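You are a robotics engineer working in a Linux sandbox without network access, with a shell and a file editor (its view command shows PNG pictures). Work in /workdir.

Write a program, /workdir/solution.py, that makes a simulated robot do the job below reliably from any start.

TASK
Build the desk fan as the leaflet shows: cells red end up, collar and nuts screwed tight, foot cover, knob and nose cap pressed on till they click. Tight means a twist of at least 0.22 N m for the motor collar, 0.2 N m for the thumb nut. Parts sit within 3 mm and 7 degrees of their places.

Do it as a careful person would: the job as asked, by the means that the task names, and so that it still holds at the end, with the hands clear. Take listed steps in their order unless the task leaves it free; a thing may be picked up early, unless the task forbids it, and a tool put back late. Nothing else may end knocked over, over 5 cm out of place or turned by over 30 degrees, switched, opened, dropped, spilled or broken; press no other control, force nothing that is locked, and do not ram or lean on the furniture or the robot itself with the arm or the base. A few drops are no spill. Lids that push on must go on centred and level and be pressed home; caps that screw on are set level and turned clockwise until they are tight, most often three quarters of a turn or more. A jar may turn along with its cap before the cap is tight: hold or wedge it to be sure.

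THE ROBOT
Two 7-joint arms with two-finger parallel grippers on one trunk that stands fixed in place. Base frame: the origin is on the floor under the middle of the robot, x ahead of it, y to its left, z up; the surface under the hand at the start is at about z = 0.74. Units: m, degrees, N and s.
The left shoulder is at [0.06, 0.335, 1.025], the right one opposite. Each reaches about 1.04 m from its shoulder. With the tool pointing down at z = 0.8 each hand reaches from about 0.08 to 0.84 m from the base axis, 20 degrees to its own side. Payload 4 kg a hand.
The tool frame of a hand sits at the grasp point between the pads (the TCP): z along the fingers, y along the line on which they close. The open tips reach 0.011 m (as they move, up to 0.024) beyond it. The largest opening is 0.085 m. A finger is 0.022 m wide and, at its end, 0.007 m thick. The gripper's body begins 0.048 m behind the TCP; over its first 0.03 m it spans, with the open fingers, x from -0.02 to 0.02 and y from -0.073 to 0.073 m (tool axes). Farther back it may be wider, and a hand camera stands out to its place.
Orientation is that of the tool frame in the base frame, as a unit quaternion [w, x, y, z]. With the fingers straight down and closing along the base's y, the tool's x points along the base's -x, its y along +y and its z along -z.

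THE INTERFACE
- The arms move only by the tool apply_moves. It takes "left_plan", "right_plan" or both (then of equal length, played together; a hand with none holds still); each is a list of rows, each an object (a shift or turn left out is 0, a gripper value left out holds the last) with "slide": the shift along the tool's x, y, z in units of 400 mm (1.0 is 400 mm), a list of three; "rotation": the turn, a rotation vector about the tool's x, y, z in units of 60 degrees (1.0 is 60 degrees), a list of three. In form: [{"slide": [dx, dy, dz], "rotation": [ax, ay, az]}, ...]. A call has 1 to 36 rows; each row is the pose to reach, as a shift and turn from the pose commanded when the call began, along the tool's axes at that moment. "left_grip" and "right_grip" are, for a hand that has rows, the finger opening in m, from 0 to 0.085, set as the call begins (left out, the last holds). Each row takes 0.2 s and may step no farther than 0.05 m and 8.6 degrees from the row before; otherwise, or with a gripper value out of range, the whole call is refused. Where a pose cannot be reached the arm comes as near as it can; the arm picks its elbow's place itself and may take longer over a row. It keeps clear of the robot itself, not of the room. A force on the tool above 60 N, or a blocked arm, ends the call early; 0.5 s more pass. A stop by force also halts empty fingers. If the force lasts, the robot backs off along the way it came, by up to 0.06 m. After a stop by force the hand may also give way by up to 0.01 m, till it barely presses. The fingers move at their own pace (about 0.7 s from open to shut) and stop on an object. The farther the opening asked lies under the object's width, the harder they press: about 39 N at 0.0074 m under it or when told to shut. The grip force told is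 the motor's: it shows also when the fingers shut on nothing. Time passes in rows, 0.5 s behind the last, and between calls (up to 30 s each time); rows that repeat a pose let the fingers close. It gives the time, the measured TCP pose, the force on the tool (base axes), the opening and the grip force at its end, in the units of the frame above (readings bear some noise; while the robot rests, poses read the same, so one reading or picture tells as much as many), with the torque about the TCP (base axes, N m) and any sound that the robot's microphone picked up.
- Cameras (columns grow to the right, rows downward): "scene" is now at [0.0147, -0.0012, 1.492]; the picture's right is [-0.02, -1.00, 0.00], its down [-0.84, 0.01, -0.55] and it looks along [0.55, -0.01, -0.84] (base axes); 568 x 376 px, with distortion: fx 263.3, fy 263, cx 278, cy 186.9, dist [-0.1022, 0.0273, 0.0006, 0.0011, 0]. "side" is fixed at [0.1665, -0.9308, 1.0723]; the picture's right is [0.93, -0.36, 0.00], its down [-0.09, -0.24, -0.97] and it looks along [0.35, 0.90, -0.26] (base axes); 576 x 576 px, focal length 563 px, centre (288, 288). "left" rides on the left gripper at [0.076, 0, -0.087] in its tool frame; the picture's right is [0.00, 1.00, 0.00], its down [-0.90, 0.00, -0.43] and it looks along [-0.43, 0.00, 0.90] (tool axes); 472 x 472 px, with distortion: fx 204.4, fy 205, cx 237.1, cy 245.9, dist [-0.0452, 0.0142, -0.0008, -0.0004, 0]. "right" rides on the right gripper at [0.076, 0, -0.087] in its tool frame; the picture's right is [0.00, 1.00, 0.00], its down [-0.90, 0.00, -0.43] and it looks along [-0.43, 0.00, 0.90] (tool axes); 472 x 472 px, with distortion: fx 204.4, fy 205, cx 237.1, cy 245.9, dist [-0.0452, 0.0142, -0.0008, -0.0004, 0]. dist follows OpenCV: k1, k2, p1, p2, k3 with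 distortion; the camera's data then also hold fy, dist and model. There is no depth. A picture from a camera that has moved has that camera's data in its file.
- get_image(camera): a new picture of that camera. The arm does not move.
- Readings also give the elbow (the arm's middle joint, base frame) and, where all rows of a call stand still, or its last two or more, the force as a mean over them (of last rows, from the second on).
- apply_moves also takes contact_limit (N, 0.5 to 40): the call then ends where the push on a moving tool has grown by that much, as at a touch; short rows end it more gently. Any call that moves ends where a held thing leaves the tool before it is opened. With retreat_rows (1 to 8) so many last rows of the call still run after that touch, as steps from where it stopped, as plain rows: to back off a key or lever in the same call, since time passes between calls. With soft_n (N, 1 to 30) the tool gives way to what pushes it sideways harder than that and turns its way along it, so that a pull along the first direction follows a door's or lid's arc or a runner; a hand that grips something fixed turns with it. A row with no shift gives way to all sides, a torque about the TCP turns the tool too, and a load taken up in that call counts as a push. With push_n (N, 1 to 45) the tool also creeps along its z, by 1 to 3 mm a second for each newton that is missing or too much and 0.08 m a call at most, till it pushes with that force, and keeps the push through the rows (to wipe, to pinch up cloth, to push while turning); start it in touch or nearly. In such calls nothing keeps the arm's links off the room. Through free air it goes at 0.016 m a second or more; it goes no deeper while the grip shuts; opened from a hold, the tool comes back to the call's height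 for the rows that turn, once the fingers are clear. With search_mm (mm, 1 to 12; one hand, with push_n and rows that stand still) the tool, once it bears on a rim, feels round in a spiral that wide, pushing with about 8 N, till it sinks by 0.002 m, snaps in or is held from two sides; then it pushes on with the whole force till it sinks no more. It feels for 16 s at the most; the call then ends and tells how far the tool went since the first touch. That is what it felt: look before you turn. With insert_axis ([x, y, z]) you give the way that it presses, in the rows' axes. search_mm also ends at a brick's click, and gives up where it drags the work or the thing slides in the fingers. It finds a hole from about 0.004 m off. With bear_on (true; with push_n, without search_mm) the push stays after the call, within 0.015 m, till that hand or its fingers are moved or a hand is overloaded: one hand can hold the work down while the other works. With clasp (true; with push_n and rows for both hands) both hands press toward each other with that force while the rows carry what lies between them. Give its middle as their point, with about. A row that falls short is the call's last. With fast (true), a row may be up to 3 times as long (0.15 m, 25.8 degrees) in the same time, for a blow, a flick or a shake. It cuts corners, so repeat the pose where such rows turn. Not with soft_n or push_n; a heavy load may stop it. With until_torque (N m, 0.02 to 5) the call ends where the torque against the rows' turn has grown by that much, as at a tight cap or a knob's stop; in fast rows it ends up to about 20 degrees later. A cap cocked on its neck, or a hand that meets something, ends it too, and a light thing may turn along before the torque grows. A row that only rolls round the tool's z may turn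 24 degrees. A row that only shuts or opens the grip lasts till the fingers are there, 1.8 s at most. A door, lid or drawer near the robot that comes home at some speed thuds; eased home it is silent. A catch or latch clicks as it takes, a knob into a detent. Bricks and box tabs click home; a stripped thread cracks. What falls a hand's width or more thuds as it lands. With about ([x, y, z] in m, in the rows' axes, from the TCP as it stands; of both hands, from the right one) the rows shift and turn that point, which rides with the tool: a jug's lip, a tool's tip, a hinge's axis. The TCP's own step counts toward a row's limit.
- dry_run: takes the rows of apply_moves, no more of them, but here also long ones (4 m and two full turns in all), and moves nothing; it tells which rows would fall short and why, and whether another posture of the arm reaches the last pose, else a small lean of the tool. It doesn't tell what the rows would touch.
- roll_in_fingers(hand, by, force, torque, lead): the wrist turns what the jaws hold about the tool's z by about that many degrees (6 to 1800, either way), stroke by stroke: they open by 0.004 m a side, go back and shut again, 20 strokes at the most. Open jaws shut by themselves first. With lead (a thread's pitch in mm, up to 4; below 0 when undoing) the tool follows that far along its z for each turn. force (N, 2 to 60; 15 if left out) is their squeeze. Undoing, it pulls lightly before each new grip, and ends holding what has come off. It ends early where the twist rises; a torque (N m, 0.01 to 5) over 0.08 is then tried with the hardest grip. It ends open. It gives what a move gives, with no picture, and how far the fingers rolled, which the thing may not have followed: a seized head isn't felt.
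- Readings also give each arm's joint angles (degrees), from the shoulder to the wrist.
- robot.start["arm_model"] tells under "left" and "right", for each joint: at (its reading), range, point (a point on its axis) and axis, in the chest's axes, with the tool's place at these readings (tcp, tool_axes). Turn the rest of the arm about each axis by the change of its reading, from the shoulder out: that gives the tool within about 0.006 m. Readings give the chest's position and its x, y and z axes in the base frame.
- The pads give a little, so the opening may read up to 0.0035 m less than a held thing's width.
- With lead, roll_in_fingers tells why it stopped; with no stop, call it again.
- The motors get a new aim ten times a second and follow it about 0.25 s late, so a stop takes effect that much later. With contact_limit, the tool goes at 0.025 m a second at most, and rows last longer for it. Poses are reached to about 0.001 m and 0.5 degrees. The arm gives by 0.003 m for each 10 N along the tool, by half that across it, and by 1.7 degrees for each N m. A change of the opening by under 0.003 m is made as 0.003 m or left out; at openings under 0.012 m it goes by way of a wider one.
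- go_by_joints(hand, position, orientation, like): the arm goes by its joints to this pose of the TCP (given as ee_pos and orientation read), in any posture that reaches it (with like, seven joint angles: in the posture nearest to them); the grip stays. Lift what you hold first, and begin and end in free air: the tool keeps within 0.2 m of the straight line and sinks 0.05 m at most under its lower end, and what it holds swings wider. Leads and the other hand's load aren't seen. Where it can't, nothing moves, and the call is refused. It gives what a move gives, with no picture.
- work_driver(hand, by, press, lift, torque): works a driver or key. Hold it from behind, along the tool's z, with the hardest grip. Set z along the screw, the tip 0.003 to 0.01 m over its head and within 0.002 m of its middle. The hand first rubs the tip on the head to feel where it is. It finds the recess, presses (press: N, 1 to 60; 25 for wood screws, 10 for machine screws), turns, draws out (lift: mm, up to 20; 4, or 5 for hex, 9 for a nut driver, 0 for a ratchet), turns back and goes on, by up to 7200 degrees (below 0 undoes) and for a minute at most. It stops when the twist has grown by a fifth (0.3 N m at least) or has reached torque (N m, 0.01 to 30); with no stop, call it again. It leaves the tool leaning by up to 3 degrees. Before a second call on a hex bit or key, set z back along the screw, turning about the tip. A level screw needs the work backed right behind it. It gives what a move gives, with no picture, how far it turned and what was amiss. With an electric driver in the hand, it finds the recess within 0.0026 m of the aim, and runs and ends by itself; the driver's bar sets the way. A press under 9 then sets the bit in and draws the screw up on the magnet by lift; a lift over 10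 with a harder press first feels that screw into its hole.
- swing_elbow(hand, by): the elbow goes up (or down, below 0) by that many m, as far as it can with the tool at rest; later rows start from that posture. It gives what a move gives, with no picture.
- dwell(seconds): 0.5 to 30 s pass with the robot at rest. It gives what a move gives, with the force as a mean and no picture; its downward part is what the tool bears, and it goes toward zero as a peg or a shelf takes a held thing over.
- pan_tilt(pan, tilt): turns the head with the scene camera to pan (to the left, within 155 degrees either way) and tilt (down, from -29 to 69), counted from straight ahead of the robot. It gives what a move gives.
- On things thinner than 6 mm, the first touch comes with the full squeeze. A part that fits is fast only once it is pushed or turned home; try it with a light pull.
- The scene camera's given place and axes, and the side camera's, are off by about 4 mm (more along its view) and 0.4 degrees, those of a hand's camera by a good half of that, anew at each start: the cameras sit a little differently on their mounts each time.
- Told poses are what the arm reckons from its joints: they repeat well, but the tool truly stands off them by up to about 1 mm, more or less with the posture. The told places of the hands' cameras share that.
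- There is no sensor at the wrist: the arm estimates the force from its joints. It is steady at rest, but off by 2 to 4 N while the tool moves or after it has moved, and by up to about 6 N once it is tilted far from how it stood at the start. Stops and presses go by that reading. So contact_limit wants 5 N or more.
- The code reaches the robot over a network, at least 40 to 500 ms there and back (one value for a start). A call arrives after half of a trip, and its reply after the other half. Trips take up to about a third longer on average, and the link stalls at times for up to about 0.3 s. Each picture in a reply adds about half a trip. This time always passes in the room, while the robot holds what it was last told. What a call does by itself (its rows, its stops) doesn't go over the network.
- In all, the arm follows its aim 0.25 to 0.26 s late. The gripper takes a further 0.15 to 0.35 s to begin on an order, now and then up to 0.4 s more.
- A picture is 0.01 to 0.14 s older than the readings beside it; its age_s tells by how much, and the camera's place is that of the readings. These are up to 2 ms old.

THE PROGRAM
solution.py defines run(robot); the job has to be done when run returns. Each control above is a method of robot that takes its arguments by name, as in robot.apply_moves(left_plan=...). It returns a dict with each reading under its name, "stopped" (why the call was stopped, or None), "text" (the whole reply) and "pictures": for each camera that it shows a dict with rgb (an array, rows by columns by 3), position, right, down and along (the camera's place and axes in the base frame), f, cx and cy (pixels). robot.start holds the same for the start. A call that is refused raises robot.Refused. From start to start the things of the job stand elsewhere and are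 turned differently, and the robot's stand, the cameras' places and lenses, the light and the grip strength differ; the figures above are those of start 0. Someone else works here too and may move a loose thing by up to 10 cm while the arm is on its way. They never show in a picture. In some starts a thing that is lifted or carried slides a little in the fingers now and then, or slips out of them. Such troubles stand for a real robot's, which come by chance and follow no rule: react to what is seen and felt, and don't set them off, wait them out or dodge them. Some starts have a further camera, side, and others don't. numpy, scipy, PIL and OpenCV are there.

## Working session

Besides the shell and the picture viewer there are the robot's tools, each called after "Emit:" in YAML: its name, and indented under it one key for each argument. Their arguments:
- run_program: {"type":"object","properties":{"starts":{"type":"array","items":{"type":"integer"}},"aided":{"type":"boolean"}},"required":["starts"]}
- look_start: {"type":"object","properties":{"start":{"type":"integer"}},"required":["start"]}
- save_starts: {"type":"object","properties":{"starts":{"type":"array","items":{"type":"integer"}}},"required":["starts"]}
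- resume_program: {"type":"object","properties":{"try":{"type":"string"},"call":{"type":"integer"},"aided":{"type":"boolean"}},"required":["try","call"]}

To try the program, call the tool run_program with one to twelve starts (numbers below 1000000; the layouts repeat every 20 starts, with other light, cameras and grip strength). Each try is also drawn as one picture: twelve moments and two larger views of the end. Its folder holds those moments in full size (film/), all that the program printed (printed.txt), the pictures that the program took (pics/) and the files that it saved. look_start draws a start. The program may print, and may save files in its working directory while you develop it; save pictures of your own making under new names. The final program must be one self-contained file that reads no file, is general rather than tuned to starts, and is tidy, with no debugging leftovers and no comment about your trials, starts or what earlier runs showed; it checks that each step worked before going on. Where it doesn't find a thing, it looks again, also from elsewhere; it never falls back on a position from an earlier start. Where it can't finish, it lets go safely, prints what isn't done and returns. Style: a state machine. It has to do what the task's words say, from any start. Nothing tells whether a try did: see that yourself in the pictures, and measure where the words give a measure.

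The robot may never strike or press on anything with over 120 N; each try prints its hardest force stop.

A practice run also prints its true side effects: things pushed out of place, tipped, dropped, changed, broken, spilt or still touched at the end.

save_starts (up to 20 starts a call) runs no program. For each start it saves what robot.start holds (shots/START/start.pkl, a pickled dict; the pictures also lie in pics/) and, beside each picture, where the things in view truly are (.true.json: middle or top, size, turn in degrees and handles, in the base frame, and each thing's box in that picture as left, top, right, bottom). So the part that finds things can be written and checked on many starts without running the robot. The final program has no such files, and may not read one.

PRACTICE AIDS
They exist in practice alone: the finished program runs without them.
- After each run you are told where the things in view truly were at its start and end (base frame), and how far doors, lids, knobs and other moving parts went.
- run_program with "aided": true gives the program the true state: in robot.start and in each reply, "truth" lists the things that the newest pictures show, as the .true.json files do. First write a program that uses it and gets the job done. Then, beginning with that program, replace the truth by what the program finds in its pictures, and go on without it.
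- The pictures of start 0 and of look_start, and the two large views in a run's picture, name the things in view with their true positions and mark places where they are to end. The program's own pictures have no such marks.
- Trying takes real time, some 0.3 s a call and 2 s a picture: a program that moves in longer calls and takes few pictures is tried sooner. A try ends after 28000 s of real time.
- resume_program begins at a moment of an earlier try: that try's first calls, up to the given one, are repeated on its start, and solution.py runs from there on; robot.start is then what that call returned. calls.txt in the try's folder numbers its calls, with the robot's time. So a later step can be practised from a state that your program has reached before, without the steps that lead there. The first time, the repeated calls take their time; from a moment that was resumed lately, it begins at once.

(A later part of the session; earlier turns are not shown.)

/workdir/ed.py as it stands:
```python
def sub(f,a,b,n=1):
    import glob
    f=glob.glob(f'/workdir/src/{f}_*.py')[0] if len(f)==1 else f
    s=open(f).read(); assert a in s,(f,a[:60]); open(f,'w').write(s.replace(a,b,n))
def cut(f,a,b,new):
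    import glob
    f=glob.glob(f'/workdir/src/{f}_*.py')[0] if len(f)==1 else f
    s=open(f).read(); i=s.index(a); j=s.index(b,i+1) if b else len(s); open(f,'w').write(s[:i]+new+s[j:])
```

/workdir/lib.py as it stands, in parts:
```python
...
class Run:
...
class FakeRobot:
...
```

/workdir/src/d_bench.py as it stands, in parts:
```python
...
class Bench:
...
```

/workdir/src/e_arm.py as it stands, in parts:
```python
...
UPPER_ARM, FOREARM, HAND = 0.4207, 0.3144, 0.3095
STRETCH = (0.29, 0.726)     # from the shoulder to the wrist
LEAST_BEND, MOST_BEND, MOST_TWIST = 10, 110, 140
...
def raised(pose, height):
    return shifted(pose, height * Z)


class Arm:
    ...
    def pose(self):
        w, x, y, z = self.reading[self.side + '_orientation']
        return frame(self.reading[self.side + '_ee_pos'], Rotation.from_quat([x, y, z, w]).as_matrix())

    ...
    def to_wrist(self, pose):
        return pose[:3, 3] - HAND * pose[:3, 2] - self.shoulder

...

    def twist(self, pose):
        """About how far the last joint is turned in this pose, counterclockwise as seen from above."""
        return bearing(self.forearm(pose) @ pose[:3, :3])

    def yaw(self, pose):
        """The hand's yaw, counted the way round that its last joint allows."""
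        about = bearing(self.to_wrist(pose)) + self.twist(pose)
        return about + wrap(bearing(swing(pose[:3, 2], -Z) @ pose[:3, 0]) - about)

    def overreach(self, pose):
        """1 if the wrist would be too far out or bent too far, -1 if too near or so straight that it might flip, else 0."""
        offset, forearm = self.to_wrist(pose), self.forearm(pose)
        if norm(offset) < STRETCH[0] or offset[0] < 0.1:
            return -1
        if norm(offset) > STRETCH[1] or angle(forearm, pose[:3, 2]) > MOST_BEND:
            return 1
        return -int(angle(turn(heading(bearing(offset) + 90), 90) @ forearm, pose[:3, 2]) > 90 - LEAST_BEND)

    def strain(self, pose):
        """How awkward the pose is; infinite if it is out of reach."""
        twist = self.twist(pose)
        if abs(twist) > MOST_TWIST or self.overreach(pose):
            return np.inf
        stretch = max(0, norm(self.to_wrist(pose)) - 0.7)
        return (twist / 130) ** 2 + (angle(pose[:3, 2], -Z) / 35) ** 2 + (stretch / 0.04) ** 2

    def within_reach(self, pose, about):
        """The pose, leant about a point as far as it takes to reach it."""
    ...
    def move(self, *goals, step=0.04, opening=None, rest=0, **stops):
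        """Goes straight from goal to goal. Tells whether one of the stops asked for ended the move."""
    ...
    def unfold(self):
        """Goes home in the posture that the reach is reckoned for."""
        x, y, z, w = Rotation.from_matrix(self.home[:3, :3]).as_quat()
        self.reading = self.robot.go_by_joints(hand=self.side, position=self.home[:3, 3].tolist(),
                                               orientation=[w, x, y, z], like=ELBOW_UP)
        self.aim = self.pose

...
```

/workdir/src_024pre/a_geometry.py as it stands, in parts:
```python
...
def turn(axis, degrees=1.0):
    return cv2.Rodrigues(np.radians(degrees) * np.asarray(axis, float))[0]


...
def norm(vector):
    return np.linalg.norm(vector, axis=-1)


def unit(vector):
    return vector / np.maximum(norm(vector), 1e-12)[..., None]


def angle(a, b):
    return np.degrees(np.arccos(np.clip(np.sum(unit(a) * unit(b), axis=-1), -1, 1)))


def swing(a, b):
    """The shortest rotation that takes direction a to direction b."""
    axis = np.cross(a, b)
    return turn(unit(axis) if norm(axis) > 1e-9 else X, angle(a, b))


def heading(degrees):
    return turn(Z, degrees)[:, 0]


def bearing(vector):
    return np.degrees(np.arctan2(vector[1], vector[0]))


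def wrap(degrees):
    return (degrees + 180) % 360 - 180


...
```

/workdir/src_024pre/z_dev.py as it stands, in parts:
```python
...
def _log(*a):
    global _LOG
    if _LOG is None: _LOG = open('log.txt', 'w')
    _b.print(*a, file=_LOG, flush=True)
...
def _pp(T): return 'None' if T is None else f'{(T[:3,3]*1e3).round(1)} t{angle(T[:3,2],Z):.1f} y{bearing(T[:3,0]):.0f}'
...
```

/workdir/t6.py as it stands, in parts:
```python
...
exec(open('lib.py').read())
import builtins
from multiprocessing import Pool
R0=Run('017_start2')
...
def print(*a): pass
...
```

```bash
cd /workdir; diff src_023/e_arm.py src/e_arm.py; cat src/z_dev.py
```

```text
8c8
< MOST_BEND, MOST_TWIST = 110, 140
---
> LEAST_BEND, MOST_BEND, MOST_TWIST = 10, 110, 140
67a68,74
>     def forearm(self, pose):
>         """The forearm's direction with the elbow up."""
>         offset = self.to_wrist(pose)
>         length = min(max(norm(offset), STRETCH[0]), STRETCH[1])
>         dip = np.degrees(np.arccos((FOREARM ** 2 + length ** 2 - UPPER_ARM ** 2) / (2 * FOREARM * length)))
>         return turn(heading(bearing(offset) + 90), dip) @ unit(offset)
> 
69,70c76,82
<         """About what the last joint reads in this pose."""
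<         return wrap(bearing(swing(pose[:3, 2], -Z) @ pose[:3, 0]) - bearing(self.to_wrist(pose)))
---
>         """About how far the last joint is turned in this pose, counterclockwise as seen from above."""
>         return bearing(self.forearm(pose) @ pose[:3, :3])
> 
>     def yaw(self, pose):
>         """The hand's yaw, counted the way round that its last joint allows."""
>         about = bearing(self.to_wrist(pose)) + self.twist(pose)
>         return about + wrap(bearing(swing(pose[:3, 2], -Z) @ pose[:3, 0]) - about)
73,76c85,87
<         """1 if the wrist would be too far out or bent too far, -1 if it would be too near, else 0."""
<         offset = self.to_wrist(pose)
<         length = norm(offset)
<         if length < STRETCH[0] or offset[0] < 0.1:
---
>         """1 if the wrist would be too far out or bent too far, -1 if too near or so straight that it might flip, else 0."""
>         offset, forearm = self.to_wrist(pose), self.forearm(pose)
>         if norm(offset) < STRETCH[0] or offset[0] < 0.1:
78c89
<         if length > STRETCH[1]:
---
>         if norm(offset) > STRETCH[1] or angle(forearm, pose[:3, 2]) > MOST_BEND:
80,81c91
<         dip = np.degrees(np.arccos((FOREARM ** 2 + length ** 2 - UPPER_ARM ** 2) / (2 * FOREARM * length)))
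<         return int(angle(turn(unit(np.cross(Z, offset)), dip) @ offset, pose[:3, 2]) > MOST_BEND)
---
>         return -int(angle(turn(heading(bearing(offset) + 90), 90) @ forearm, pose[:3, 2]) > 90 - LEAST_BEND)
105c115
<         yaws = [bearing(self.to_wrist(pose)) + self.twist(pose) for pose in (a, b)]
---
>         yaws = self.yaw(a), self.yaw(b)
197c207
<         self.raise_elbow()
---
>         self.mend_posture()
213,214c223,229
<     def raise_elbow(self):
<         """Brings the elbow back up if it has drifted to one side, where it costs the last joint its range."""
---
>     def mend_posture(self):
>         """Undoes a flipped wrist, and an elbow that has drifted to one side: both cost the last joint its range."""
>         swivel, bend, roll = self.reading[self.side + '_joint angles'][4:]
>         if bend < 0 or abs(swivel) > 120 or abs(roll) > 172:
>             with contextlib.suppress(Blocked):
>                 self.move(self.within_reach(raised(self.aim, 0.12), self.aim[:3, 3]))
>             return self.unfold()


# ================= DEV =================
import time as _time, pickle as _pickle, traceback as _tb, builtins as _b
np.set_printoptions(suppress=True, linewidth=200, precision=2)
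_T0 = _time.time(); _RESUME = None; _LOG = None; _J = None
def _log(*a):
    global _LOG
    if _LOG is None: _LOG = open('log.txt', 'w')
    _b.print(*a, file=_LOG, flush=True)
def print(*a): _log('>>', *a); (_b.print(*a) if 'in its place' not in str(a[0]) else None)
def _pp(T): return 'None' if T is None else f'{(T[:3,3]*1e3).round(1)} t{angle(T[:3,2],Z):.1f} y{bearing(T[:3,0]):.0f}'
_NAMES = {'motor':'desk fan motor','cell':'blue cell','rotor':'white fan rotor','drum':'fan drum','bush':'orange bush'}
class _Robot:
    def __init__(s, r): s._r = r; s.start = r.start; s.Refused = r.Refused; s.n = 0; s.truth = r.start.get('truth') or []; s.t = 0
    def __getattr__(s, name):
        f = getattr(s._r, name)
        def g(**kw):
            s.n += 1; r = f(**kw); s.t = r.get('time_s', s.t)
            if name == 'swing_elbow': _log('      swing', kw, r['stopped'], r[kw['hand'] + '_joint angles'])
            if name == 'get_image': s.truth = r.get('truth') or []
            h = 'left' if 'left_plan' in kw else 'right'
            opts = {k: (round(v, 4) if isinstance(v, float) else v) for k, v in kw.items() if not k.endswith('plan') and k != 'insert_axis'}
            if name == 'apply_moves' and opts.get('contact_limit') in (25, 40) and not r['stopped']: _PUSH.append(f"{r[h + '_ee_pos'][2]*1e3:.1f}/{r[h + '_contact_force'][2]:.0f}{r.get('heard') or ''}")
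            elif name == 'apply_moves' and (r['stopped'] or r.get('heard') or 'out of reach' in r['text'] or set(opts) - {h + '_grip', 'until_torque'}):
                _log(f'      #{s.n}', len(kw[h + '_plan']), opts, (np.array(r[h + '_ee_pos']) * 1e3).round(1), 'w', r[h + '_grip_width'], 'F', r[h + '_contact_force'], 'T', r[h + '_torque'], r.get('heard') or '', (r['stopped'] or '').replace(' (right hand)','').replace(' (left hand)','').split(';')[0][11:130], *[x for x in r['text'].split('\n') if ('search_mm' in opts and 'since' in x) or 'out of reach' in x])
            return r
        return g
def _truth(kind, point):
    c = [t for t in _J.robot.truth if t['name'] == _NAMES.get(kind.name, kind.name)]
    if not c: return ''
    t = min(c, key=lambda t: norm(np.array(t['centre']) - point))
    return f"TRUTH d={((point - t['centre'])*1e3).round(1)} tilt {t['tilt']} yaw {t['yaw']} z {t['foot_top_z']}"
def _s(x): return f'{_pp(x.pose)} c{x.colour:.2f} e{x.edges:.2f} n{x.count} h{x.hole} m{x.merit:.2f}'
def _wrap(cls, name, after):
    f = getattr(cls, name)
    def g(self, *a, **k):
        t = _time.time(); r = f(self, *a, **k); after(self, r, _time.time() - t, *a, **k); return r
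    g.__name__ = name; setattr(cls, name, g)
def _dump(tag, obj):
    with open(f'{tag}_{_J.robot.n}.pkl', 'wb') as f: _pickle.dump(obj, f)
def _benchstate(b):
    return dict(base=b.base.pose, jig=b.jig.pose, tray=b.tray.pose, fixtures=[x.pose for x in b.fixtures], outline=b.outline, parts=[(p.pose, p.seat, p.last_seen, p.disturbed, p.tries) for p in b.parts],
                cams={a.side: (a.camera.mount_error, a.camera.table_tone) for a in _J.arms}, views=_VIEWS, part=b.parts.index(_J.part) if _J.part else None,
                load=_J.arm.load.pose if _J.arm.load else None, tool=_J.arm.pose, side=_J.arm.side)
_VIEWS = []; _STATES = []
_wrap(Arm, 'view', lambda s, r, t: _VIEWS.append((_J.robot.n, s.side, s.pose, s.width)))
_wrap(Bench, 'search', lambda s, r, t, p, v, *a, **k: _log(f'   search {p.kind.name} {t:.1f}s:', ' | '.join(_s(x) for x in r[:5])))
_wrap(Bench, 'locate', lambda s, r, t, p, v: _log(f'   locate {p.kind.name}', r and _s(s.sighting(p, p.pose, v)), r and _truth(p.kind, p.middle)))
_wrap(Bench, 'still_there', lambda s, r, t, p, v, e: _log('   still', r, _s(s.sighting(p, p.pose, [v])), _truth(p.kind, p.middle)))
_wrap(Bench, 'fit_base', lambda s, r, t, v, *a, **k: _log('   base', (s.base.pose[:3, 3] * 1e3).round(1), round(bearing(s.base.pose[:3, 0]), 2), np.round(edge_support(s.assembly(), v, [s.jig, *a]), 2)))
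_wrap(Bench, 'fit_mount', lambda s, r, t, c, v: _log(f'   mount {t:.1f}s', (s.base.pose[:3, 3] * 1e3).round(1), round(bearing(s.base.pose[:3, 0]), 2), np.round(edge_support([s.base], v, [s.jig]), 2), (c.mount_error[:3, 3] * 1e3).round(1), turn_of(c.mount_error[:3, :3]), c.table_tone))
def _load(s, r, t, v, *a): _log('   load', (apply(s.arm.load.pose, s.plan.grip.centre) * 1e3).round(1), turn_of((s.arm.load.pose @ s.plan.hold)[:3, :3]).round(1), 'w', s.arm.width, np.round(edge_support([s.arm.held], [v], []), 2), _truth(s.part.kind, s.arm.held.middle))
_wrap(Job, 'fit_load', _load)
_wrap(Job, 'load_has_slid', lambda s, r, t, v: (r or t > 0.5) and (_log(f'   slid? {r} {t:.1f}s'), _load(s, r, t, v)))
_un = Arm.untwist
def _untwist(s, o):
    w, T, F, z, e = s.width, s.reading[s.side + '_torque'], s.force, s.pose[2, 3], turn_of(s.pose[:3, :3] @ s.aim[:3, :3].T)[2]; p = s.pose; r = _un(s, o)
    _log(f'   untwist {r:.2f} #{_J.robot.n} w {w*1e3:.1f} T {T[2]:.2f}>{s.reading[s.side + "_torque"][2]:.2f} F {F} dF {F - s.force} z {z*1e3:.1f} lag {e:.2f} spring {turn_of(s.pose[:3, :3] @ p[:3, :3].T)[2]:.2f} tw {s.twist(s.pose):.0f}')
    return r
Arm.untwist = _untwist
MOST_SECONDS = 3200
_wrap(Arm, 'push', lambda s, r, t, f: _log(f'   push {f}: clicks {s.clicks}', _PUSH[:], _PUSH.clear() or ''))
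_PUSH = []
def _plan(s, r, t):
    p = s.plan
    if r.__name__ in ('look', 'choose', 'rake'): return _log(f'   plan {t:.1f}s none')
    a = p.arm
    _log(f'   plan {t:.1f}s {a.side} seat {p.seat} cost {p.cost:.1f} w{p.grip.width*1e3:.0f} tip {(apply(p.hold, fingertip(p.grip.width)*Z)*1e3).round(1)}', *[f'| lean {angle((x.pose@p.hold)[:3,2],-Z):.0f} tw {a.twist(x.pose@p.hold):.0f} op {x.opening*1e3:.0f} fall {x.fall*1e3:.1f} c {x.cost:.1f} {_pp(x.pose)}' for x in (p.start, p.goal)])
_wrap(Job, 'make_plan', _plan); _wrap(Job, 'new_goal', _plan)
def _check(s, r, t):
    p = s.part; x = max((s.bench.sighting(p, raised(p.pose, h * MM), s.views, LEANING) for h in (0, 3, 6)), key=lambda x: x.merit)
    _log('   check', r.__name__, _s(x), 'off', ((apply(x.pose, p.shape.middle) - p.middle) * 1e3).round(1), _truth(p.kind, p.middle))
_wrap(Job, 'check', _check)
def _state(name):
    f = getattr(Job, name)
    def g(self):
        _log(f'{name.upper()} {self.part.kind.name if self.part else ""} #{self.robot.n} t={self.robot.t:.0f} r={_time.time()-_T0:.0f}', f'gap {self.gap()*1e3:.1f}' if self.arm.load and name in ('release', 'press', 'screw', 'back_off') else '')
        if self.bench.outline is not None: _STATES.append((name, self.robot.n, {**_benchstate(self.bench), 'views': len(_VIEWS)}))
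        if name in ('look', 'dropped') and self.bench.outline is not None: _pickle.dump((_VIEWS, _STATES, _benchstate(self.bench)), open('states.pkl', 'wb'))
        return f(self)
    g.__name__ = name; setattr(Job, name, g)
for _n in 'survey look rake search make_plan pick carry put_down dropped back_off insert press press_with_tips new_goal screw release check'.split(): _state(_n)
def run(robot):
    global _J
    t = _time.time(); rb = _Robot(robot)
    if _RESUME: rb.start = {**robot.start, 'pictures': {s: {**p, 'rgb': np.zeros((472, 472, 3), np.uint8)} for s, p in _RESUME['pics'].items()}}; rb.n = _RESUME['n']
    _J = job = Job(rb)
    if _RESUME:
        st, b = _RESUME['st'], job.bench
        b.base.pose, b.jig.pose, b.tray.pose, b.outline = st['base'], st['jig'], st['tray'], st['outline']
        b.fixtures = [Body(CELL_HOLDER if i else LEAFLET, p) for i, p in enumerate(st['fixtures'])]
        for p, x in zip(b.parts, st['parts']): p.pose, p.seat, p.last_seen, p.disturbed, p.tries = x; p.tries = 0
        for a in job.arms: a.camera.mount_error, a.camera.table_tone = st['cams'][a.side]
        job.arm = job.arms[st['side'] == 'right']; job.part = b.parts[st['part']]; job.survey = job.look
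        for p in b.parts:
            if p.seat is not None: p.pose = p.pose @ frame((0, 0, b.seat(p.kind, p.seat)[2, 3] - p.pose[2, 3]))
    try:
        try: job.work()
        except GiveUp as reason: print('Giving up:', reason)
        job.finish()
    except Exception: print(_tb.format_exc()[-900:])
    _pickle.dump((_VIEWS, _STATES, _benchstate(job.bench)), open('states.pkl', 'wb')); print(f'real {_time.time()-t:.0f}s')
```

```bash
cd /workdir; python - <<'E'
exec(open('ed.py').read())
sub('/workdir/t6.py',"import builtins\n","import builtins,os\nif os.environ.get('OLD'): exec(open('src_023/e_arm.py').read())\nexec(os.environ.get('X',''))\n")
E
OLD=1 python t6.py 0 2>&1 | tail -25; X='LEAST_BEND=-30' python t6.py 0 | tail -20
```

```text
0 0 [0.63 0.32] 138 ok lY45/45 lS53/37 4s
1 0 [0.77 0.33] 34 ok lY45/45 lS53/37 3s
2 0 [0.56 0.27] 87 ok lY45/45 lS60/30 4s
3 0 [0.68 0.35] 12 ok lY45/45 lS53/37 2s
4 0 [0.77 0.3 ] -70 ok lY45/45 lS53/37 4s
5 0 [0.66 0.34] 33 ok lX0/0 lY45/45 lS53/37 8s
6 0 [0.77 0.28] -91 ok lX0/0 lY45/45 lS53/37 7s
7 0 [0.76 0.25] -168 ok lY45/45 lS53/37 3s
8 0 [0.72 0.26] 170 ok lY45/45 lS53/37 2s
9 0 [0.71 0.18] 132 ok lY45/45 lS53/37 4s
10 0 [0.9  0.25] 8 ok lY45/45 lS53/37 2s
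11 0 [0.88 0.37] 48 ok lY37/53 lS60/30 2s
12 0 [0.67 0.16] 26 ok lY37/53 lS53/37 3s
13 0 [0.74 0.18] 180 ok lY45/45 lS53/37 3s
14 0 [0.88 0.23] -154 ok lY37/53 lS53/37 2s
15 0 [0.75 0.35] -119 ok lX15/15 lY45/45 lS53/37 8s
16 0 [0.74 0.16] 18 ok lX0/0 lY45/45 lS53/37 6s
17 0 [0.75 0.35] 105 ok lY45/45 lS53/37 4s
18 0 [0.62 0.2 ] 67 ok lY45/45 lS53/37 5s
19 0 [0.77 0.29] 55 ok lY37/53 lS53/37 3s
0 0 [0.63 0.32] 138 ok lY45/45 rS53/37 3s
1 0 [0.77 0.33] 34 ok lY45/45 lS53/37 3s
2 0 [0.56 0.27] 87 ok lY45/45 rS53/37 3s
3 0 [0.68 0.35] 12 ok lY30/60 lS45/45 2s
4 0 [0.77 0.3 ] -70 ok lY45/45 lS45/45 3s
5 0 [0.66 0.34] 33 ok lX0/0 lY37/53 lS45/45 6s
6 0 [0.77 0.28] -91 ok lX0/0 lY45/45 lS45/45 6s
7 0 [0.76 0.25] -168 ok lY45/45 lS53/37 3s
8 0 [0.72 0.26] 170 ok lY30/60 lS45/45 2s
9 0 [0.71 0.18] 132 ok lY45/45 lS45/45 3s
10 0 [0.9  0.25] 8 ok lY37/53 lS53/37 2s
11 0 [0.88 0.37] 48 ok lY37/53 lS60/30 2s
12 0 [0.67 0.16] 26 ok lY30/60 lZ30/60 lS0/0 5s
13 0 [0.74 0.18] 180 ok lY45/45 lS45/45 3s
14 0 [0.88 0.23] -154 ok lY37/53 lS53/37 3s
15 0 [0.75 0.35] -119 ok lX15/15 lY30/60 lS45/45 7s
16 0 [0.74 0.16] 18 ok lX0/0 lY30/60 lS53/37 7s
17 0 [0.75 0.35] 105 ok lY45/45 rS60/30 4s
18 0 [0.62 0.2 ] 67 ok lY45/45 rS53/37 5s
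19 0 [0.77 0.29] 55 ok lY37/53 lS53/37 3s
```

```bash
cd /workdir; cat > /tmp/x.py <<'E'
def overreach(self, pose):
    offset, forearm = self.to_wrist(pose), self.forearm(pose)
    if norm(offset) < STRETCH[0] or offset[0] < 0.1: return -1
    if norm(offset) > STRETCH[1] or angle(forearm, pose[:3, 2]) > MOST_BEND: return 1
    side = heading(bearing(offset) + 90)
    return -int(np.cross(side, forearm) @ pose[:3, 2] + KK * abs(side @ pose[:3, 2]) < HH)
Arm.overreach = overreach
E
X='KK=.8;HH=.25;exec(open("/tmp/x.py").read())' python t6.py 0 | tail -20;  X='KK=.8;HH=.25;MOST_TWIST=155;exec(open("/tmp/x.py").read())' python t6.py 0 | tail -20
```

```text
0 0 [0.63 0.32] 138 ok lY45/45 rS53/37 3s
1 0 [0.77 0.33] 34 ok lY45/45 lZ37/53 lS8/8 5s
2 0 [0.56 0.27] 87 ok lY45/45 rS53/37 3s
3 0 [0.68 0.35] 12 ok rY45/45 lS45/45 2s
4 0 [0.77 0.3 ] -70 ok lY45/45 lZ37/53 lS8/8 5s
5 0 [0.66 0.34] 33 ok lX0/0 lX0/0 lY30/60 lY0/0 rS53/37 13s
6 0 [0.77 0.28] -91 ok lX0/0 lX0/0 rY53/37 lY0/0 rS53/37 15s
7 0 [0.76 0.25] -168 ok lY30/60 rS53/37 2s
8 0 [0.72 0.26] 170 ok lX0/0 rY45/45 lS53/37 6s
9 0 [0.71 0.18] 132 ok lY45/45 rS53/37 3s
10 0 [0.9  0.25] 8 ok lY37/53 lS53/37 2s
11 0 [0.88 0.37] 48 ok lY37/53 lS60/30 2s
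12 0 [0.67 0.16] 26 ok lY30/60 lZ30/60 lS0/0 4s
13 0 [0.74 0.18] 180 ok rY45/45 rZ60/30 lS8/8 5s
14 0 [0.88 0.23] -154 ok lY37/53 lS53/37 2s
15 0 [0.75 0.35] -119 ok lX15/15 lX15/15 lY30/60 lZ30/60 lS0/0 12s
16 0 [0.74 0.16] 18 ok lX0/0 rY45/45 rS53/37 7s
17 0 [0.75 0.35] 105 ok lY45/45 rS60/30 4s
18 0 [0.62 0.2 ] 67 ok lY45/45 rS53/37 5s
19 0 [0.77 0.29] 55 ok lY37/53 lS45/45 3s
0 0 [0.63 0.32] 138 ok lY45/45 rS53/37 3s
1 0 [0.77 0.33] 34 ok lY45/45 lZ37/53 lS8/8 5s
2 0 [0.56 0.27] 87 ok lY45/45 rS53/37 4s
3 0 [0.68 0.35] 12 ok rY45/45 lS45/45 2s
4 0 [0.77 0.3 ] -70 ok lY45/45 lZ37/53 lS8/8 5s
5 0 [0.66 0.34] 33 ok lX0/0 lX0/0 lY30/60 lY0/0 rS53/37 16s
6 0 [0.77 0.28] -91 ok lX0/0 lX0/0 rY53/37 lY0/0 rS53/37 16s
7 0 [0.76 0.25] -168 ok lY30/60 rS53/37 2s
8 0 [0.72 0.26] 170 ok lX0/0 rY45/45 lS53/37 6s
9 0 [0.71 0.18] 132 ok lY45/45 rS53/37 4s
10 0 [0.9  0.25] 8 ok lY37/53 lS53/37 2s
11 0 [0.88 0.37] 48 ok lY37/53 lS60/30 2s
12 0 [0.67 0.16] 26 ok lY30/60 lZ30/60 lS0/0 5s
13 0 [0.74 0.18] 180 ok rY45/45 rZ60/30 lS8/8 5s
14 0 [0.88 0.23] -154 ok lY37/53 lS53/37 3s
15 0 [0.75 0.35] -119 ok lX15/15 lX15/15 lY30/60 lZ30/60 lS0/0 13s
16 0 [0.74 0.16] 18 ok lX0/0 rY45/45 rS53/37 8s
17 0 [0.75 0.35] 105 ok lY45/45 rS60/30 5s
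18 0 [0.62 0.2 ] 67 ok lY45/45 rS53/37 5s
19 0 [0.77 0.29] 55 ok lY37/53 lS45/45 3s
```

```bash
cd /workdir; cat > /tmp/b.py <<'E'
exec(open('lib.py').read())
import re
r=Run('023_start20'); A={s:Arm(FakeRobot(r),s,Bench()) for s in('left','right')}
# all tool poses at which pictures were taken while handling the cover, in the last run
for d in sorted(glob.glob('runs/023_*')):
    if not glob.glob(d+'/states.pkl'): continue
    V,S,end=pickle.load(open(d+'/states.pkl','rb')); out=[]
    for n,side,T,w in V:
        if angle(T[:3,2],-Z)>33:
            a=A[side]; o=a.to_wrist(T); f=a.forearm(T); s=heading(bearing(o)+90)
            g,l=np.cross(s,f)@T[:3,2],s@T[:3,2]
            if g<.25: out.append(f'#{n} g{g:.2f} l{l:.2f} tw{a.twist(T):.0f}')
    print(d[5:],' | '.join(out))
E
python /tmp/b.py; cat runs/023_start38/calls.txt | head -3
```

```text
023_start20 #175 g-0.05 l-0.65 tw-153 | #178 g-0.09 l-0.65 tw-158 | #192 g-0.52 l0.43 tw169 | #195 g-0.68 l0.43 tw-180
023_start21 #179 g0.03 l0.56 tw127 | #182 g-0.01 l0.56 tw133 | #196 g-0.31 l0.34 tw152 | #199 g-0.46 l0.35 tw165
023_start22 #181 g0.24 l-0.69 tw-137 | #191 g-0.23 l0.82 tw171 | #194 g-0.35 l0.82 tw-173
023_start23 #178 g0.17 l-0.80 tw-146 | #181 g0.14 l-0.80 tw-148 | #201 g-0.51 l0.23 tw173 | #204 g-0.58 l0.24 tw176
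023_start25 #192 g-0.54 l0.00 tw179 | #195 g-0.60 l0.00 tw179 | #211 g-0.53 l0.11 tw177 | #214 g-0.59 l0.11 tw178
023_start27 #172 g-0.25 l0.34 tw150 | #175 g-0.31 l0.33 tw158 | #188 g-0.39 l-0.21 tw-164 | #191 g-0.55 l-0.21 tw-173
023_start30 #181 g0.06 l0.25 tw90 | #184 g0.00 l0.25 tw104 | #196 g-0.14 l0.46 tw132 | #199 g-0.30 l0.45 tw151
023_start31 
023_start34 
023_start37 
023_start38 
023_start39 #194 g-0.38 l-0.32 tw-164 | #197 g-0.60 l-0.31 tw-178
1 5.6 s go_by_joints
2 15.4 s go_by_joints
3 16.6 s pan_tilt
```

```bash
cd /workdir; grep -n "" runs/023_start38/log.txt | awk '/LOOK foot cover/{f=1} f' | cut -c1-260 | head -70
```

```text
118:LOOK foot cover #180 t=437 r=747 
119:      swing {'hand': 'left', 'by': 0.03157695151457374} None [-6.0, 35.1, -15.7, 134.7, -9.0, -13.4, 17.7]
120:   locate foot cover [649.2 188.3 760. ] t90.3 y156 c0.95 e0.93 n389 h1.0 m1.02 TRUTH d=[ 0.5 -1.2 -0.2] tilt 90 yaw -113.0 z [0.74, 0.78]
121:MAKE_PLAN foot cover #186 t=451 r=756 
122:   plan 8.1s left seat None cost 4.1 w69 tip [ 1.5 39.5 34.5] | lean 45 tw 57 op 83 fall 0.0 c 1.9 [649.2 188.3 760. ] t90.3 y156 | lean 45 tw 82 op 83 fall 0.0 c 2.2 [642. 177. 798.] t90.0 y-135
123:PICK foot cover #186 t=451 r=764 
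124:   still True [649.2 188.4 760. ] t90.3 y128 c0.93 e0.71 n254 h0 m0.66 TRUTH d=[ 0.4 -1.1 -0.1] tilt 90 yaw -113.0 z [0.74, 0.78]
125:      #189 7 {'contact_limit': 8} [637.5 248.8 773.3] w 0.0852 F [-0.4, -0.6, 2.3] T [0.12, 0.05, 0.16]  
126:   load [-0.4  0.4  6.1] [-0.   0.3  0.2] w 0.0688 [  0.61 240.  ] TRUTH d=[-0.8 -2.5 -0.7] tilt 90 yaw -113.0 z [0.74, 0.78]
127:CARRY foot cover #192 t=467 r=775 
128:   load [-1.5  0.4  4.8] [-0.2 -0.1  0.3] w 0.0688 [  0.78 240.  ] TRUTH d=[-0.6 -1.3 -1.9] tilt 90 yaw -110.0 z [0.756, 0.873]
129:PUT_DOWN foot cover #194 t=471 r=780 
130:      #195 6 {'contact_limit': 6} [608.8 193.2 848.3] w 0.0688 F [-0.1, -1.4, 2.6] T [-0.02, -0.1, 0.26]  
131:LOOK foot cover #196 t=475 r=783 
132:      swing {'hand': 'left', 'by': 0.06690597647937568} None [45.7, 46.2, 14.5, 97.8, 54.5, 43.4, -124.2]
133:   locate foot cover [642.5 176.9 797.6] t90.3 y-135 c0.93 e0.94 n268 h1.0 m1.01 TRUTH d=[ 0.1 -1.6 -0.6] tilt 90 yaw 135.0 z [0.74, 0.856]
134:MAKE_PLAN foot cover #202 t=486 r=790 
135:   plan 0.1s left seat 0 cost 4.6 w40 tip [ 0.  10.6 51.2] | lean 53 tw 124 op 54 fall 0.0 c 3.2 [642.5 176.9 797.6] t90.3 y45 | lean 37 tw -50 op 54 fall 0.0 c 1.3 [ 454.5 -189.1  761. ] t0.0 y180
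136:PICK foot cover #202 t=486 r=790 
137:      swing {'hand': 'left', 'by': 0.042643490885285434} None [25.1, 31.9, 18.7, 96.8, 165.7, -46.1, -167.0]
138:      #204 30 {'left_grip': 0.054} [574.1 220.9 885.1] w 0.054 F [-0.1, 0.3, 0.5] T [-0.16, 0.02, 0.2]   left hand out of reach, approached as far as the arm can: row 14 (row 14: joint 7 at its end (1 is at the shoulder); short by 0.001 m and 5.0 degrees)
139:>> Blocked: the arm fell short
140:BACK_OFF foot cover #204 t=492 r=794 
141:      #205 3 {} [573.8 221.5 887. ] w 0.054 F [-0.8, -0.7, 1.5] T [0.09, -0.03, 0.18]   left hand out of reach, approached as far as the arm can: row 1 (row 1: joint 7 at its end (1 is at the shoulder); short by 0.008 m and 0.0 degrees)
142:>> Blocked: the arm fell short
143:BACK_OFF foot cover #205 t=493 r=794 
144:      #206 3 {} [573.8 221.7 889.7] w 0.054 F [-0.8, -1.1, 1.2] T [0.07, -0.03, 0.23]   left hand out of reach, approached as far as the arm can: row 1 (row 1: joint 7 at its end (1 is at the shoulder); short by 0.008 m and 0.0 degrees)
145:>> Blocked: the arm fell short
146:BACK_OFF foot cover #206 t=494 r=795 
147:      #207 3 {} [573.9 222.  891.8] w 0.054 F [-0.3, -0.8, 1.1] T [-0.01, -0.06, 0.16]   left hand out of reach, approached as far as the arm can: row 1 (row 1: joint 7 at its end (1 is at the shoulder); short by 0.008 m and 0.0 degrees)
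148:>> Blocked: the arm fell short
149:BACK_OFF foot cover #207 t=495 r=795 
150:      #208 3 {} [573.8 221.6 893.7] w 0.054 F [-0.9, -0.9, 1.0] T [0.07, -0.14, 0.19]   left hand out of reach, approached as far as the arm can: row 1 (row 1: joint 7 at its end (1 is at the shoulder); short by 0.008 m and 0.0 degrees)
151:>> Blocked: the arm fell short
152:BACK_OFF foot cover #208 t=496 r=796 
153:      #209 3 {} [572.9 222.1 895.7] w 0.054 F [-0.8, -0.6, 1.3] T [0.1, 0.05, 0.18]   left hand out of reach, approached as far as the arm can: row 1 (row 1: joint 7 at its end (1 is at the shoulder); short by 0.008 m and 0.0 degrees)
154:>> Blocked: the arm fell short
155:BACK_OFF foot cover #209 t=496 r=796 
156:      #210 3 {} [573.1 222.3 898.4] w 0.054 F [-1.0, 0.8, 0.7] T [-0.18, -0.05, 0.18]   left hand out of reach, approached as far as the arm can: row 1 (row 1: joint 7 at its end (1 is at the shoulder); short by 0.008 m and 0.0 degrees)
157:>> Blocked: the arm fell short
158:BACK_OFF foot cover #210 t=497 r=797 
159:      #211 3 {} [572.1 223.  900.8] w 0.054 F [-1.5, 1.2, 0.7] T [-0.22, -0.12, 0.2]   left hand out of reach, approached as far as the arm can: row 1 (row 1: joint 7 at its end (1 is at the shoulder); short by 0.008 m and 0.0 degrees)
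160:>> Blocked: the arm fell short
161:BACK_OFF foot cover #211 t=498 r=797 
162:      #212 3 {} [572.4 223.  903.3] w 0.054 F [-1.6, 1.3, 0.8] T [-0.29, -0.21, 0.14]   left hand out of reach, approached as far as the arm can: row 1 (row 1: joint 7 at its end (1 is at the shoulder); short by 0.008 m and 0.0 degrees)
163:>> Blocked: the arm fell short
164:BACK_OFF foot cover #212 t=499 r=798 
165:      #213 3 {} [572.7 223.3 905. ] w 0.054 F [-0.8, 0.3, 0.8] T [-0.17, -0.1, 0.19]   left hand out of reach, approached as far as the arm can: row 1 (row 1: joint 7 at its end (1 is at the shoulder); short by 0.008 m and 0.0 degrees)
166:>> Blocked: the arm fell short
167:BACK_OFF foot cover #213 t=500 r=798 
168:      #214 3 {} [571.7 223.9 907.4] w 0.054 F [-0.8, 0.6, 1.5] T [-0.09, -0.05, 0.16]   left hand out of reach, approached as far as the arm can: row 1 (row 1: joint 7 at its end (1 is at the shoulder); short by 0.008 m and 0.0 degrees)
169:>> Blocked: the arm fell short
170:BACK_OFF foot cover #214 t=500 r=799 
171:      #215 3 {} [572.1 223.9 909.6] w 0.054 F [-0.2, 0.8, 0.7] T [-0.15, 0.06, 0.05]   left hand out of reach, approached as far as the arm can: row 1 (row 1: joint 7 at its end (1 is at the shoulder); short by 0.008 m and 0.0 degrees)
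172:>> Blocked: the arm fell short
173:BACK_OFF foot cover #215 t=501 r=799 
174:      #216 3 {} [571.4 224.1 912.3] w 0.054 F [-0.2, 0.8, 1.0] T [-0.07, 0.12, 0.08]   left hand out of reach, approached as far as the arm can: row 1 (row 1: joint 7 at its end (1 is at the shoulder); short by 0.008 m and 0.0 degrees)
175:>> Blocked: the arm fell short
176:>> Giving up: the foot cover does not go into its place
177:      swing {'hand': 'left', 'by': 0.13478440231430364} None [49.8, 52.0, 85.4, 114.2, 92.5, -78.7, -175.8]
178:>> Not done: foot cover, speed knob, rotor, nose cap, drum, front guard, bush, bush, bush, bush, thumb nut, thumb nut, thumb nut, thumb nut
179:>> real 802s
```

```bash
cd /workdir; python - <<'E'
exec(open('ed.py').read())
sub('e','LEAST_BEND, MOST_BEND, MOST_TWIST = 10, 110, 140','MOST_BEND, MOST_TWIST = 110, 140')
cut('e','    def forearm(self, pose):','    def strain(','''    def twist(self, pose):
        """About how far the last joint is turned in this pose, counterclockwise as seen from above."""
        return wrap(bearing(swing(pose[:3, 2], -Z) @ pose[:3, 0]) - bearing(self.to_wrist(pose)))

    def overreach(self, pose):
        """1 if the wrist would be too far out or bent too far, -1 if it would be too near, else 0."""
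        offset = self.to_wrist(pose)
        length = norm(offset)
        if length < STRETCH[0] or offset[0] < 0.1:
            return -1
        if length > STRETCH[1]:
            return 1
        dip = np.degrees(np.arccos((FOREARM ** 2 + length ** 2 - UPPER_ARM ** 2) / (2 * FOREARM * length)))
        return int(angle(turn(unit(np.cross(Z, offset)), dip) @ offset, pose[:3, 2]) > MOST_BEND)

''')
sub('e','yaws = self.yaw(a), self.yaw(b)','yaws = [bearing(self.to_wrist(pose)) + self.twist(pose) for pose in (a, b)]')
sub('e','''        swivel, bend, roll = self.reading[self.side + '_joint angles'][4:]
        if bend < 0 or abs(swivel) > 120 or abs(roll) > 172:
            with contextlib.suppress(Blocked):
                self.move(self.within_reach(raised(self.aim, 0.12), self.aim[:3, 3]))
            return self.unfold()
''','''        swivel, _, roll = np.abs(self.reading[self.side + '_joint angles'][4:])
        if max(swivel, roll) > 172 or swivel > 120 and not self.load:
            high = raised(self.aim, max(0, self.home[2, 3] - self.aim[2, 3]))
            with contextlib.suppress(Blocked):
                self.move(self.within_reach(high, high[:3, 3]))
            return self.unfold()
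''')
sub('z',"            if name == 'get_image'","            if name == 'go_by_joints': _log('      unfold', kw['hand'], r['stopped'], r[kw['hand'] + '_joint angles'])\n            if name == 'get_image'")
sub('z',"_un = Arm.untwist","""_mp = Arm.mend_posture
def _mend(s):
    j = s.reading[s.side + '_joint angles']
    if j[5] < 0 or abs(j[4]) > 100 or abs(j[6]) > 160: _log('      joints', j, _pp(s.pose))
    return _mp(s)
Arm.mend_posture = _mend
_un = Arm.untwist""")
E
diff src_023/e_arm.py src/e_arm.py; sh mk.sh; cat mk.sh; python -c "import solution"; python t6.py 0 | tail -20; grep -n "def best_fit" -A16 src/c_vision.py
```

```text
69c69
<         """About what the last joint reads in this pose."""
---
>         """About how far the last joint is turned in this pose, counterclockwise as seen from above."""
197c197
<         self.raise_elbow()
---
>         self.mend_posture()
213,214c213,220
<     def raise_elbow(self):
<         """Brings the elbow back up if it has drifted to one side, where it costs the last joint its range."""
---
>     def mend_posture(self):
>         """Undoes a flipped wrist, and an elbow that has drifted to one side: both cost the last joint its range."""
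>         swivel, _, roll = np.abs(self.reading[self.side + '_joint angles'][4:])
>         if max(swivel, roll) > 172 or swivel > 120 and not self.load:
>             high = raised(self.aim, max(0, self.home[2, 3] - self.aim[2, 3]))
>             with contextlib.suppress(Blocked):
>                 self.move(self.within_reach(high, high[:3, 3]))
>             return self.unfold()
2032 solution.py
cd /workdir; cat src/[a-g]_*.py src/z_dev.py $@ > solution.py; python -c "import solution" && wc -l solution.py
0 0 [0.63 0.32] 138 ok lY45/45 lS53/37 4s
1 0 [0.77 0.33] 34 ok lY45/45 lS53/37 3s
2 0 [0.56 0.27] 87 ok lY45/45 lS60/30 5s
3 0 [0.68 0.35] 12 ok lY45/45 lS53/37 3s
4 0 [0.77 0.3 ] -70 ok lY45/45 lS53/37 4s
5 0 [0.66 0.34] 33 ok lX0/0 lY45/45 lS53/37 8s
6 0 [0.77 0.28] -91 ok lX0/0 lY45/45 lS53/37 8s
7 0 [0.76 0.25] -168 ok lY45/45 lS53/37 3s
8 0 [0.72 0.26] 170 ok lY45/45 lS53/37 3s
9 0 [0.71 0.18] 132 ok lY45/45 lS53/37 4s
10 0 [0.9  0.25] 8 ok lY45/45 lS53/37 2s
11 0 [0.88 0.37] 48 ok lY37/53 lS60/30 2s
12 0 [0.67 0.16] 26 ok lY37/53 lS53/37 3s
13 0 [0.74 0.18] 180 ok lY45/45 lS53/37 3s
14 0 [0.88 0.23] -154 ok lY37/53 lS53/37 2s
15 0 [0.75 0.35] -119 ok lX15/15 lY45/45 lS53/37 8s
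16 0 [0.74 0.16] 18 ok lX0/0 lY45/45 lS53/37 6s
17 0 [0.75 0.35] 105 ok lY45/45 lS53/37 4s
18 0 [0.62 0.2 ] 67 ok lY45/45 lS53/37 6s
19 0 [0.77 0.29] 55 ok lY37/53 lS53/37 3s
198:def best_fit(guesses, views, others, freedom, **options):
199-    """Fits each of the bodies to the views; gives the best edge support, and the body that has it."""
200-    fitted = [Body(guess.shape, fit([guess], views, others, freedom, **options) @ guess.pose) for guess in guesses]
201-    return max(((edge_support([body], views, others)[0], body) for body in fitted), key=lambda pair: pair[0])
202-
203-
204-def fit_swing(body, tool, pinch, view):
205-    """The best fit of a body that may have slid along the pads and swung about the point that they pinch."""
206-    lever = norm(apply(body.pose, body.shape.corners) - pinch).max()
207-    swings = spaced(-45, 45, min(9, np.degrees(3 * MM / lever)))
208-    guesses = [Body(body.shape, turned(shifted(body.pose, slide * MM * tool[:3, 2]), turn(tool[:3, 1], degrees), pinch))
209-               for slide in (0, 3, 6, 10, 14, 18) for degrees in swings]
210-    guesses.sort(key=lambda guess: -edge_support([guess], [view], [], 8)[0])
211-    return best_fit(guesses[:10], [view], [], (2, 0.5, 3, 0.5, 6, 0.5), reaches=(7, 5, 4, 3, 2, 1.5), axes=tool[:3, :3])
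212-
213-
214-# ---------------------------------------------------------------- matching a shape's colours to pictures
```

```bash
cd /workdir; rm -rf src_024; cp -r src src_024
```

```text
(no output)
```

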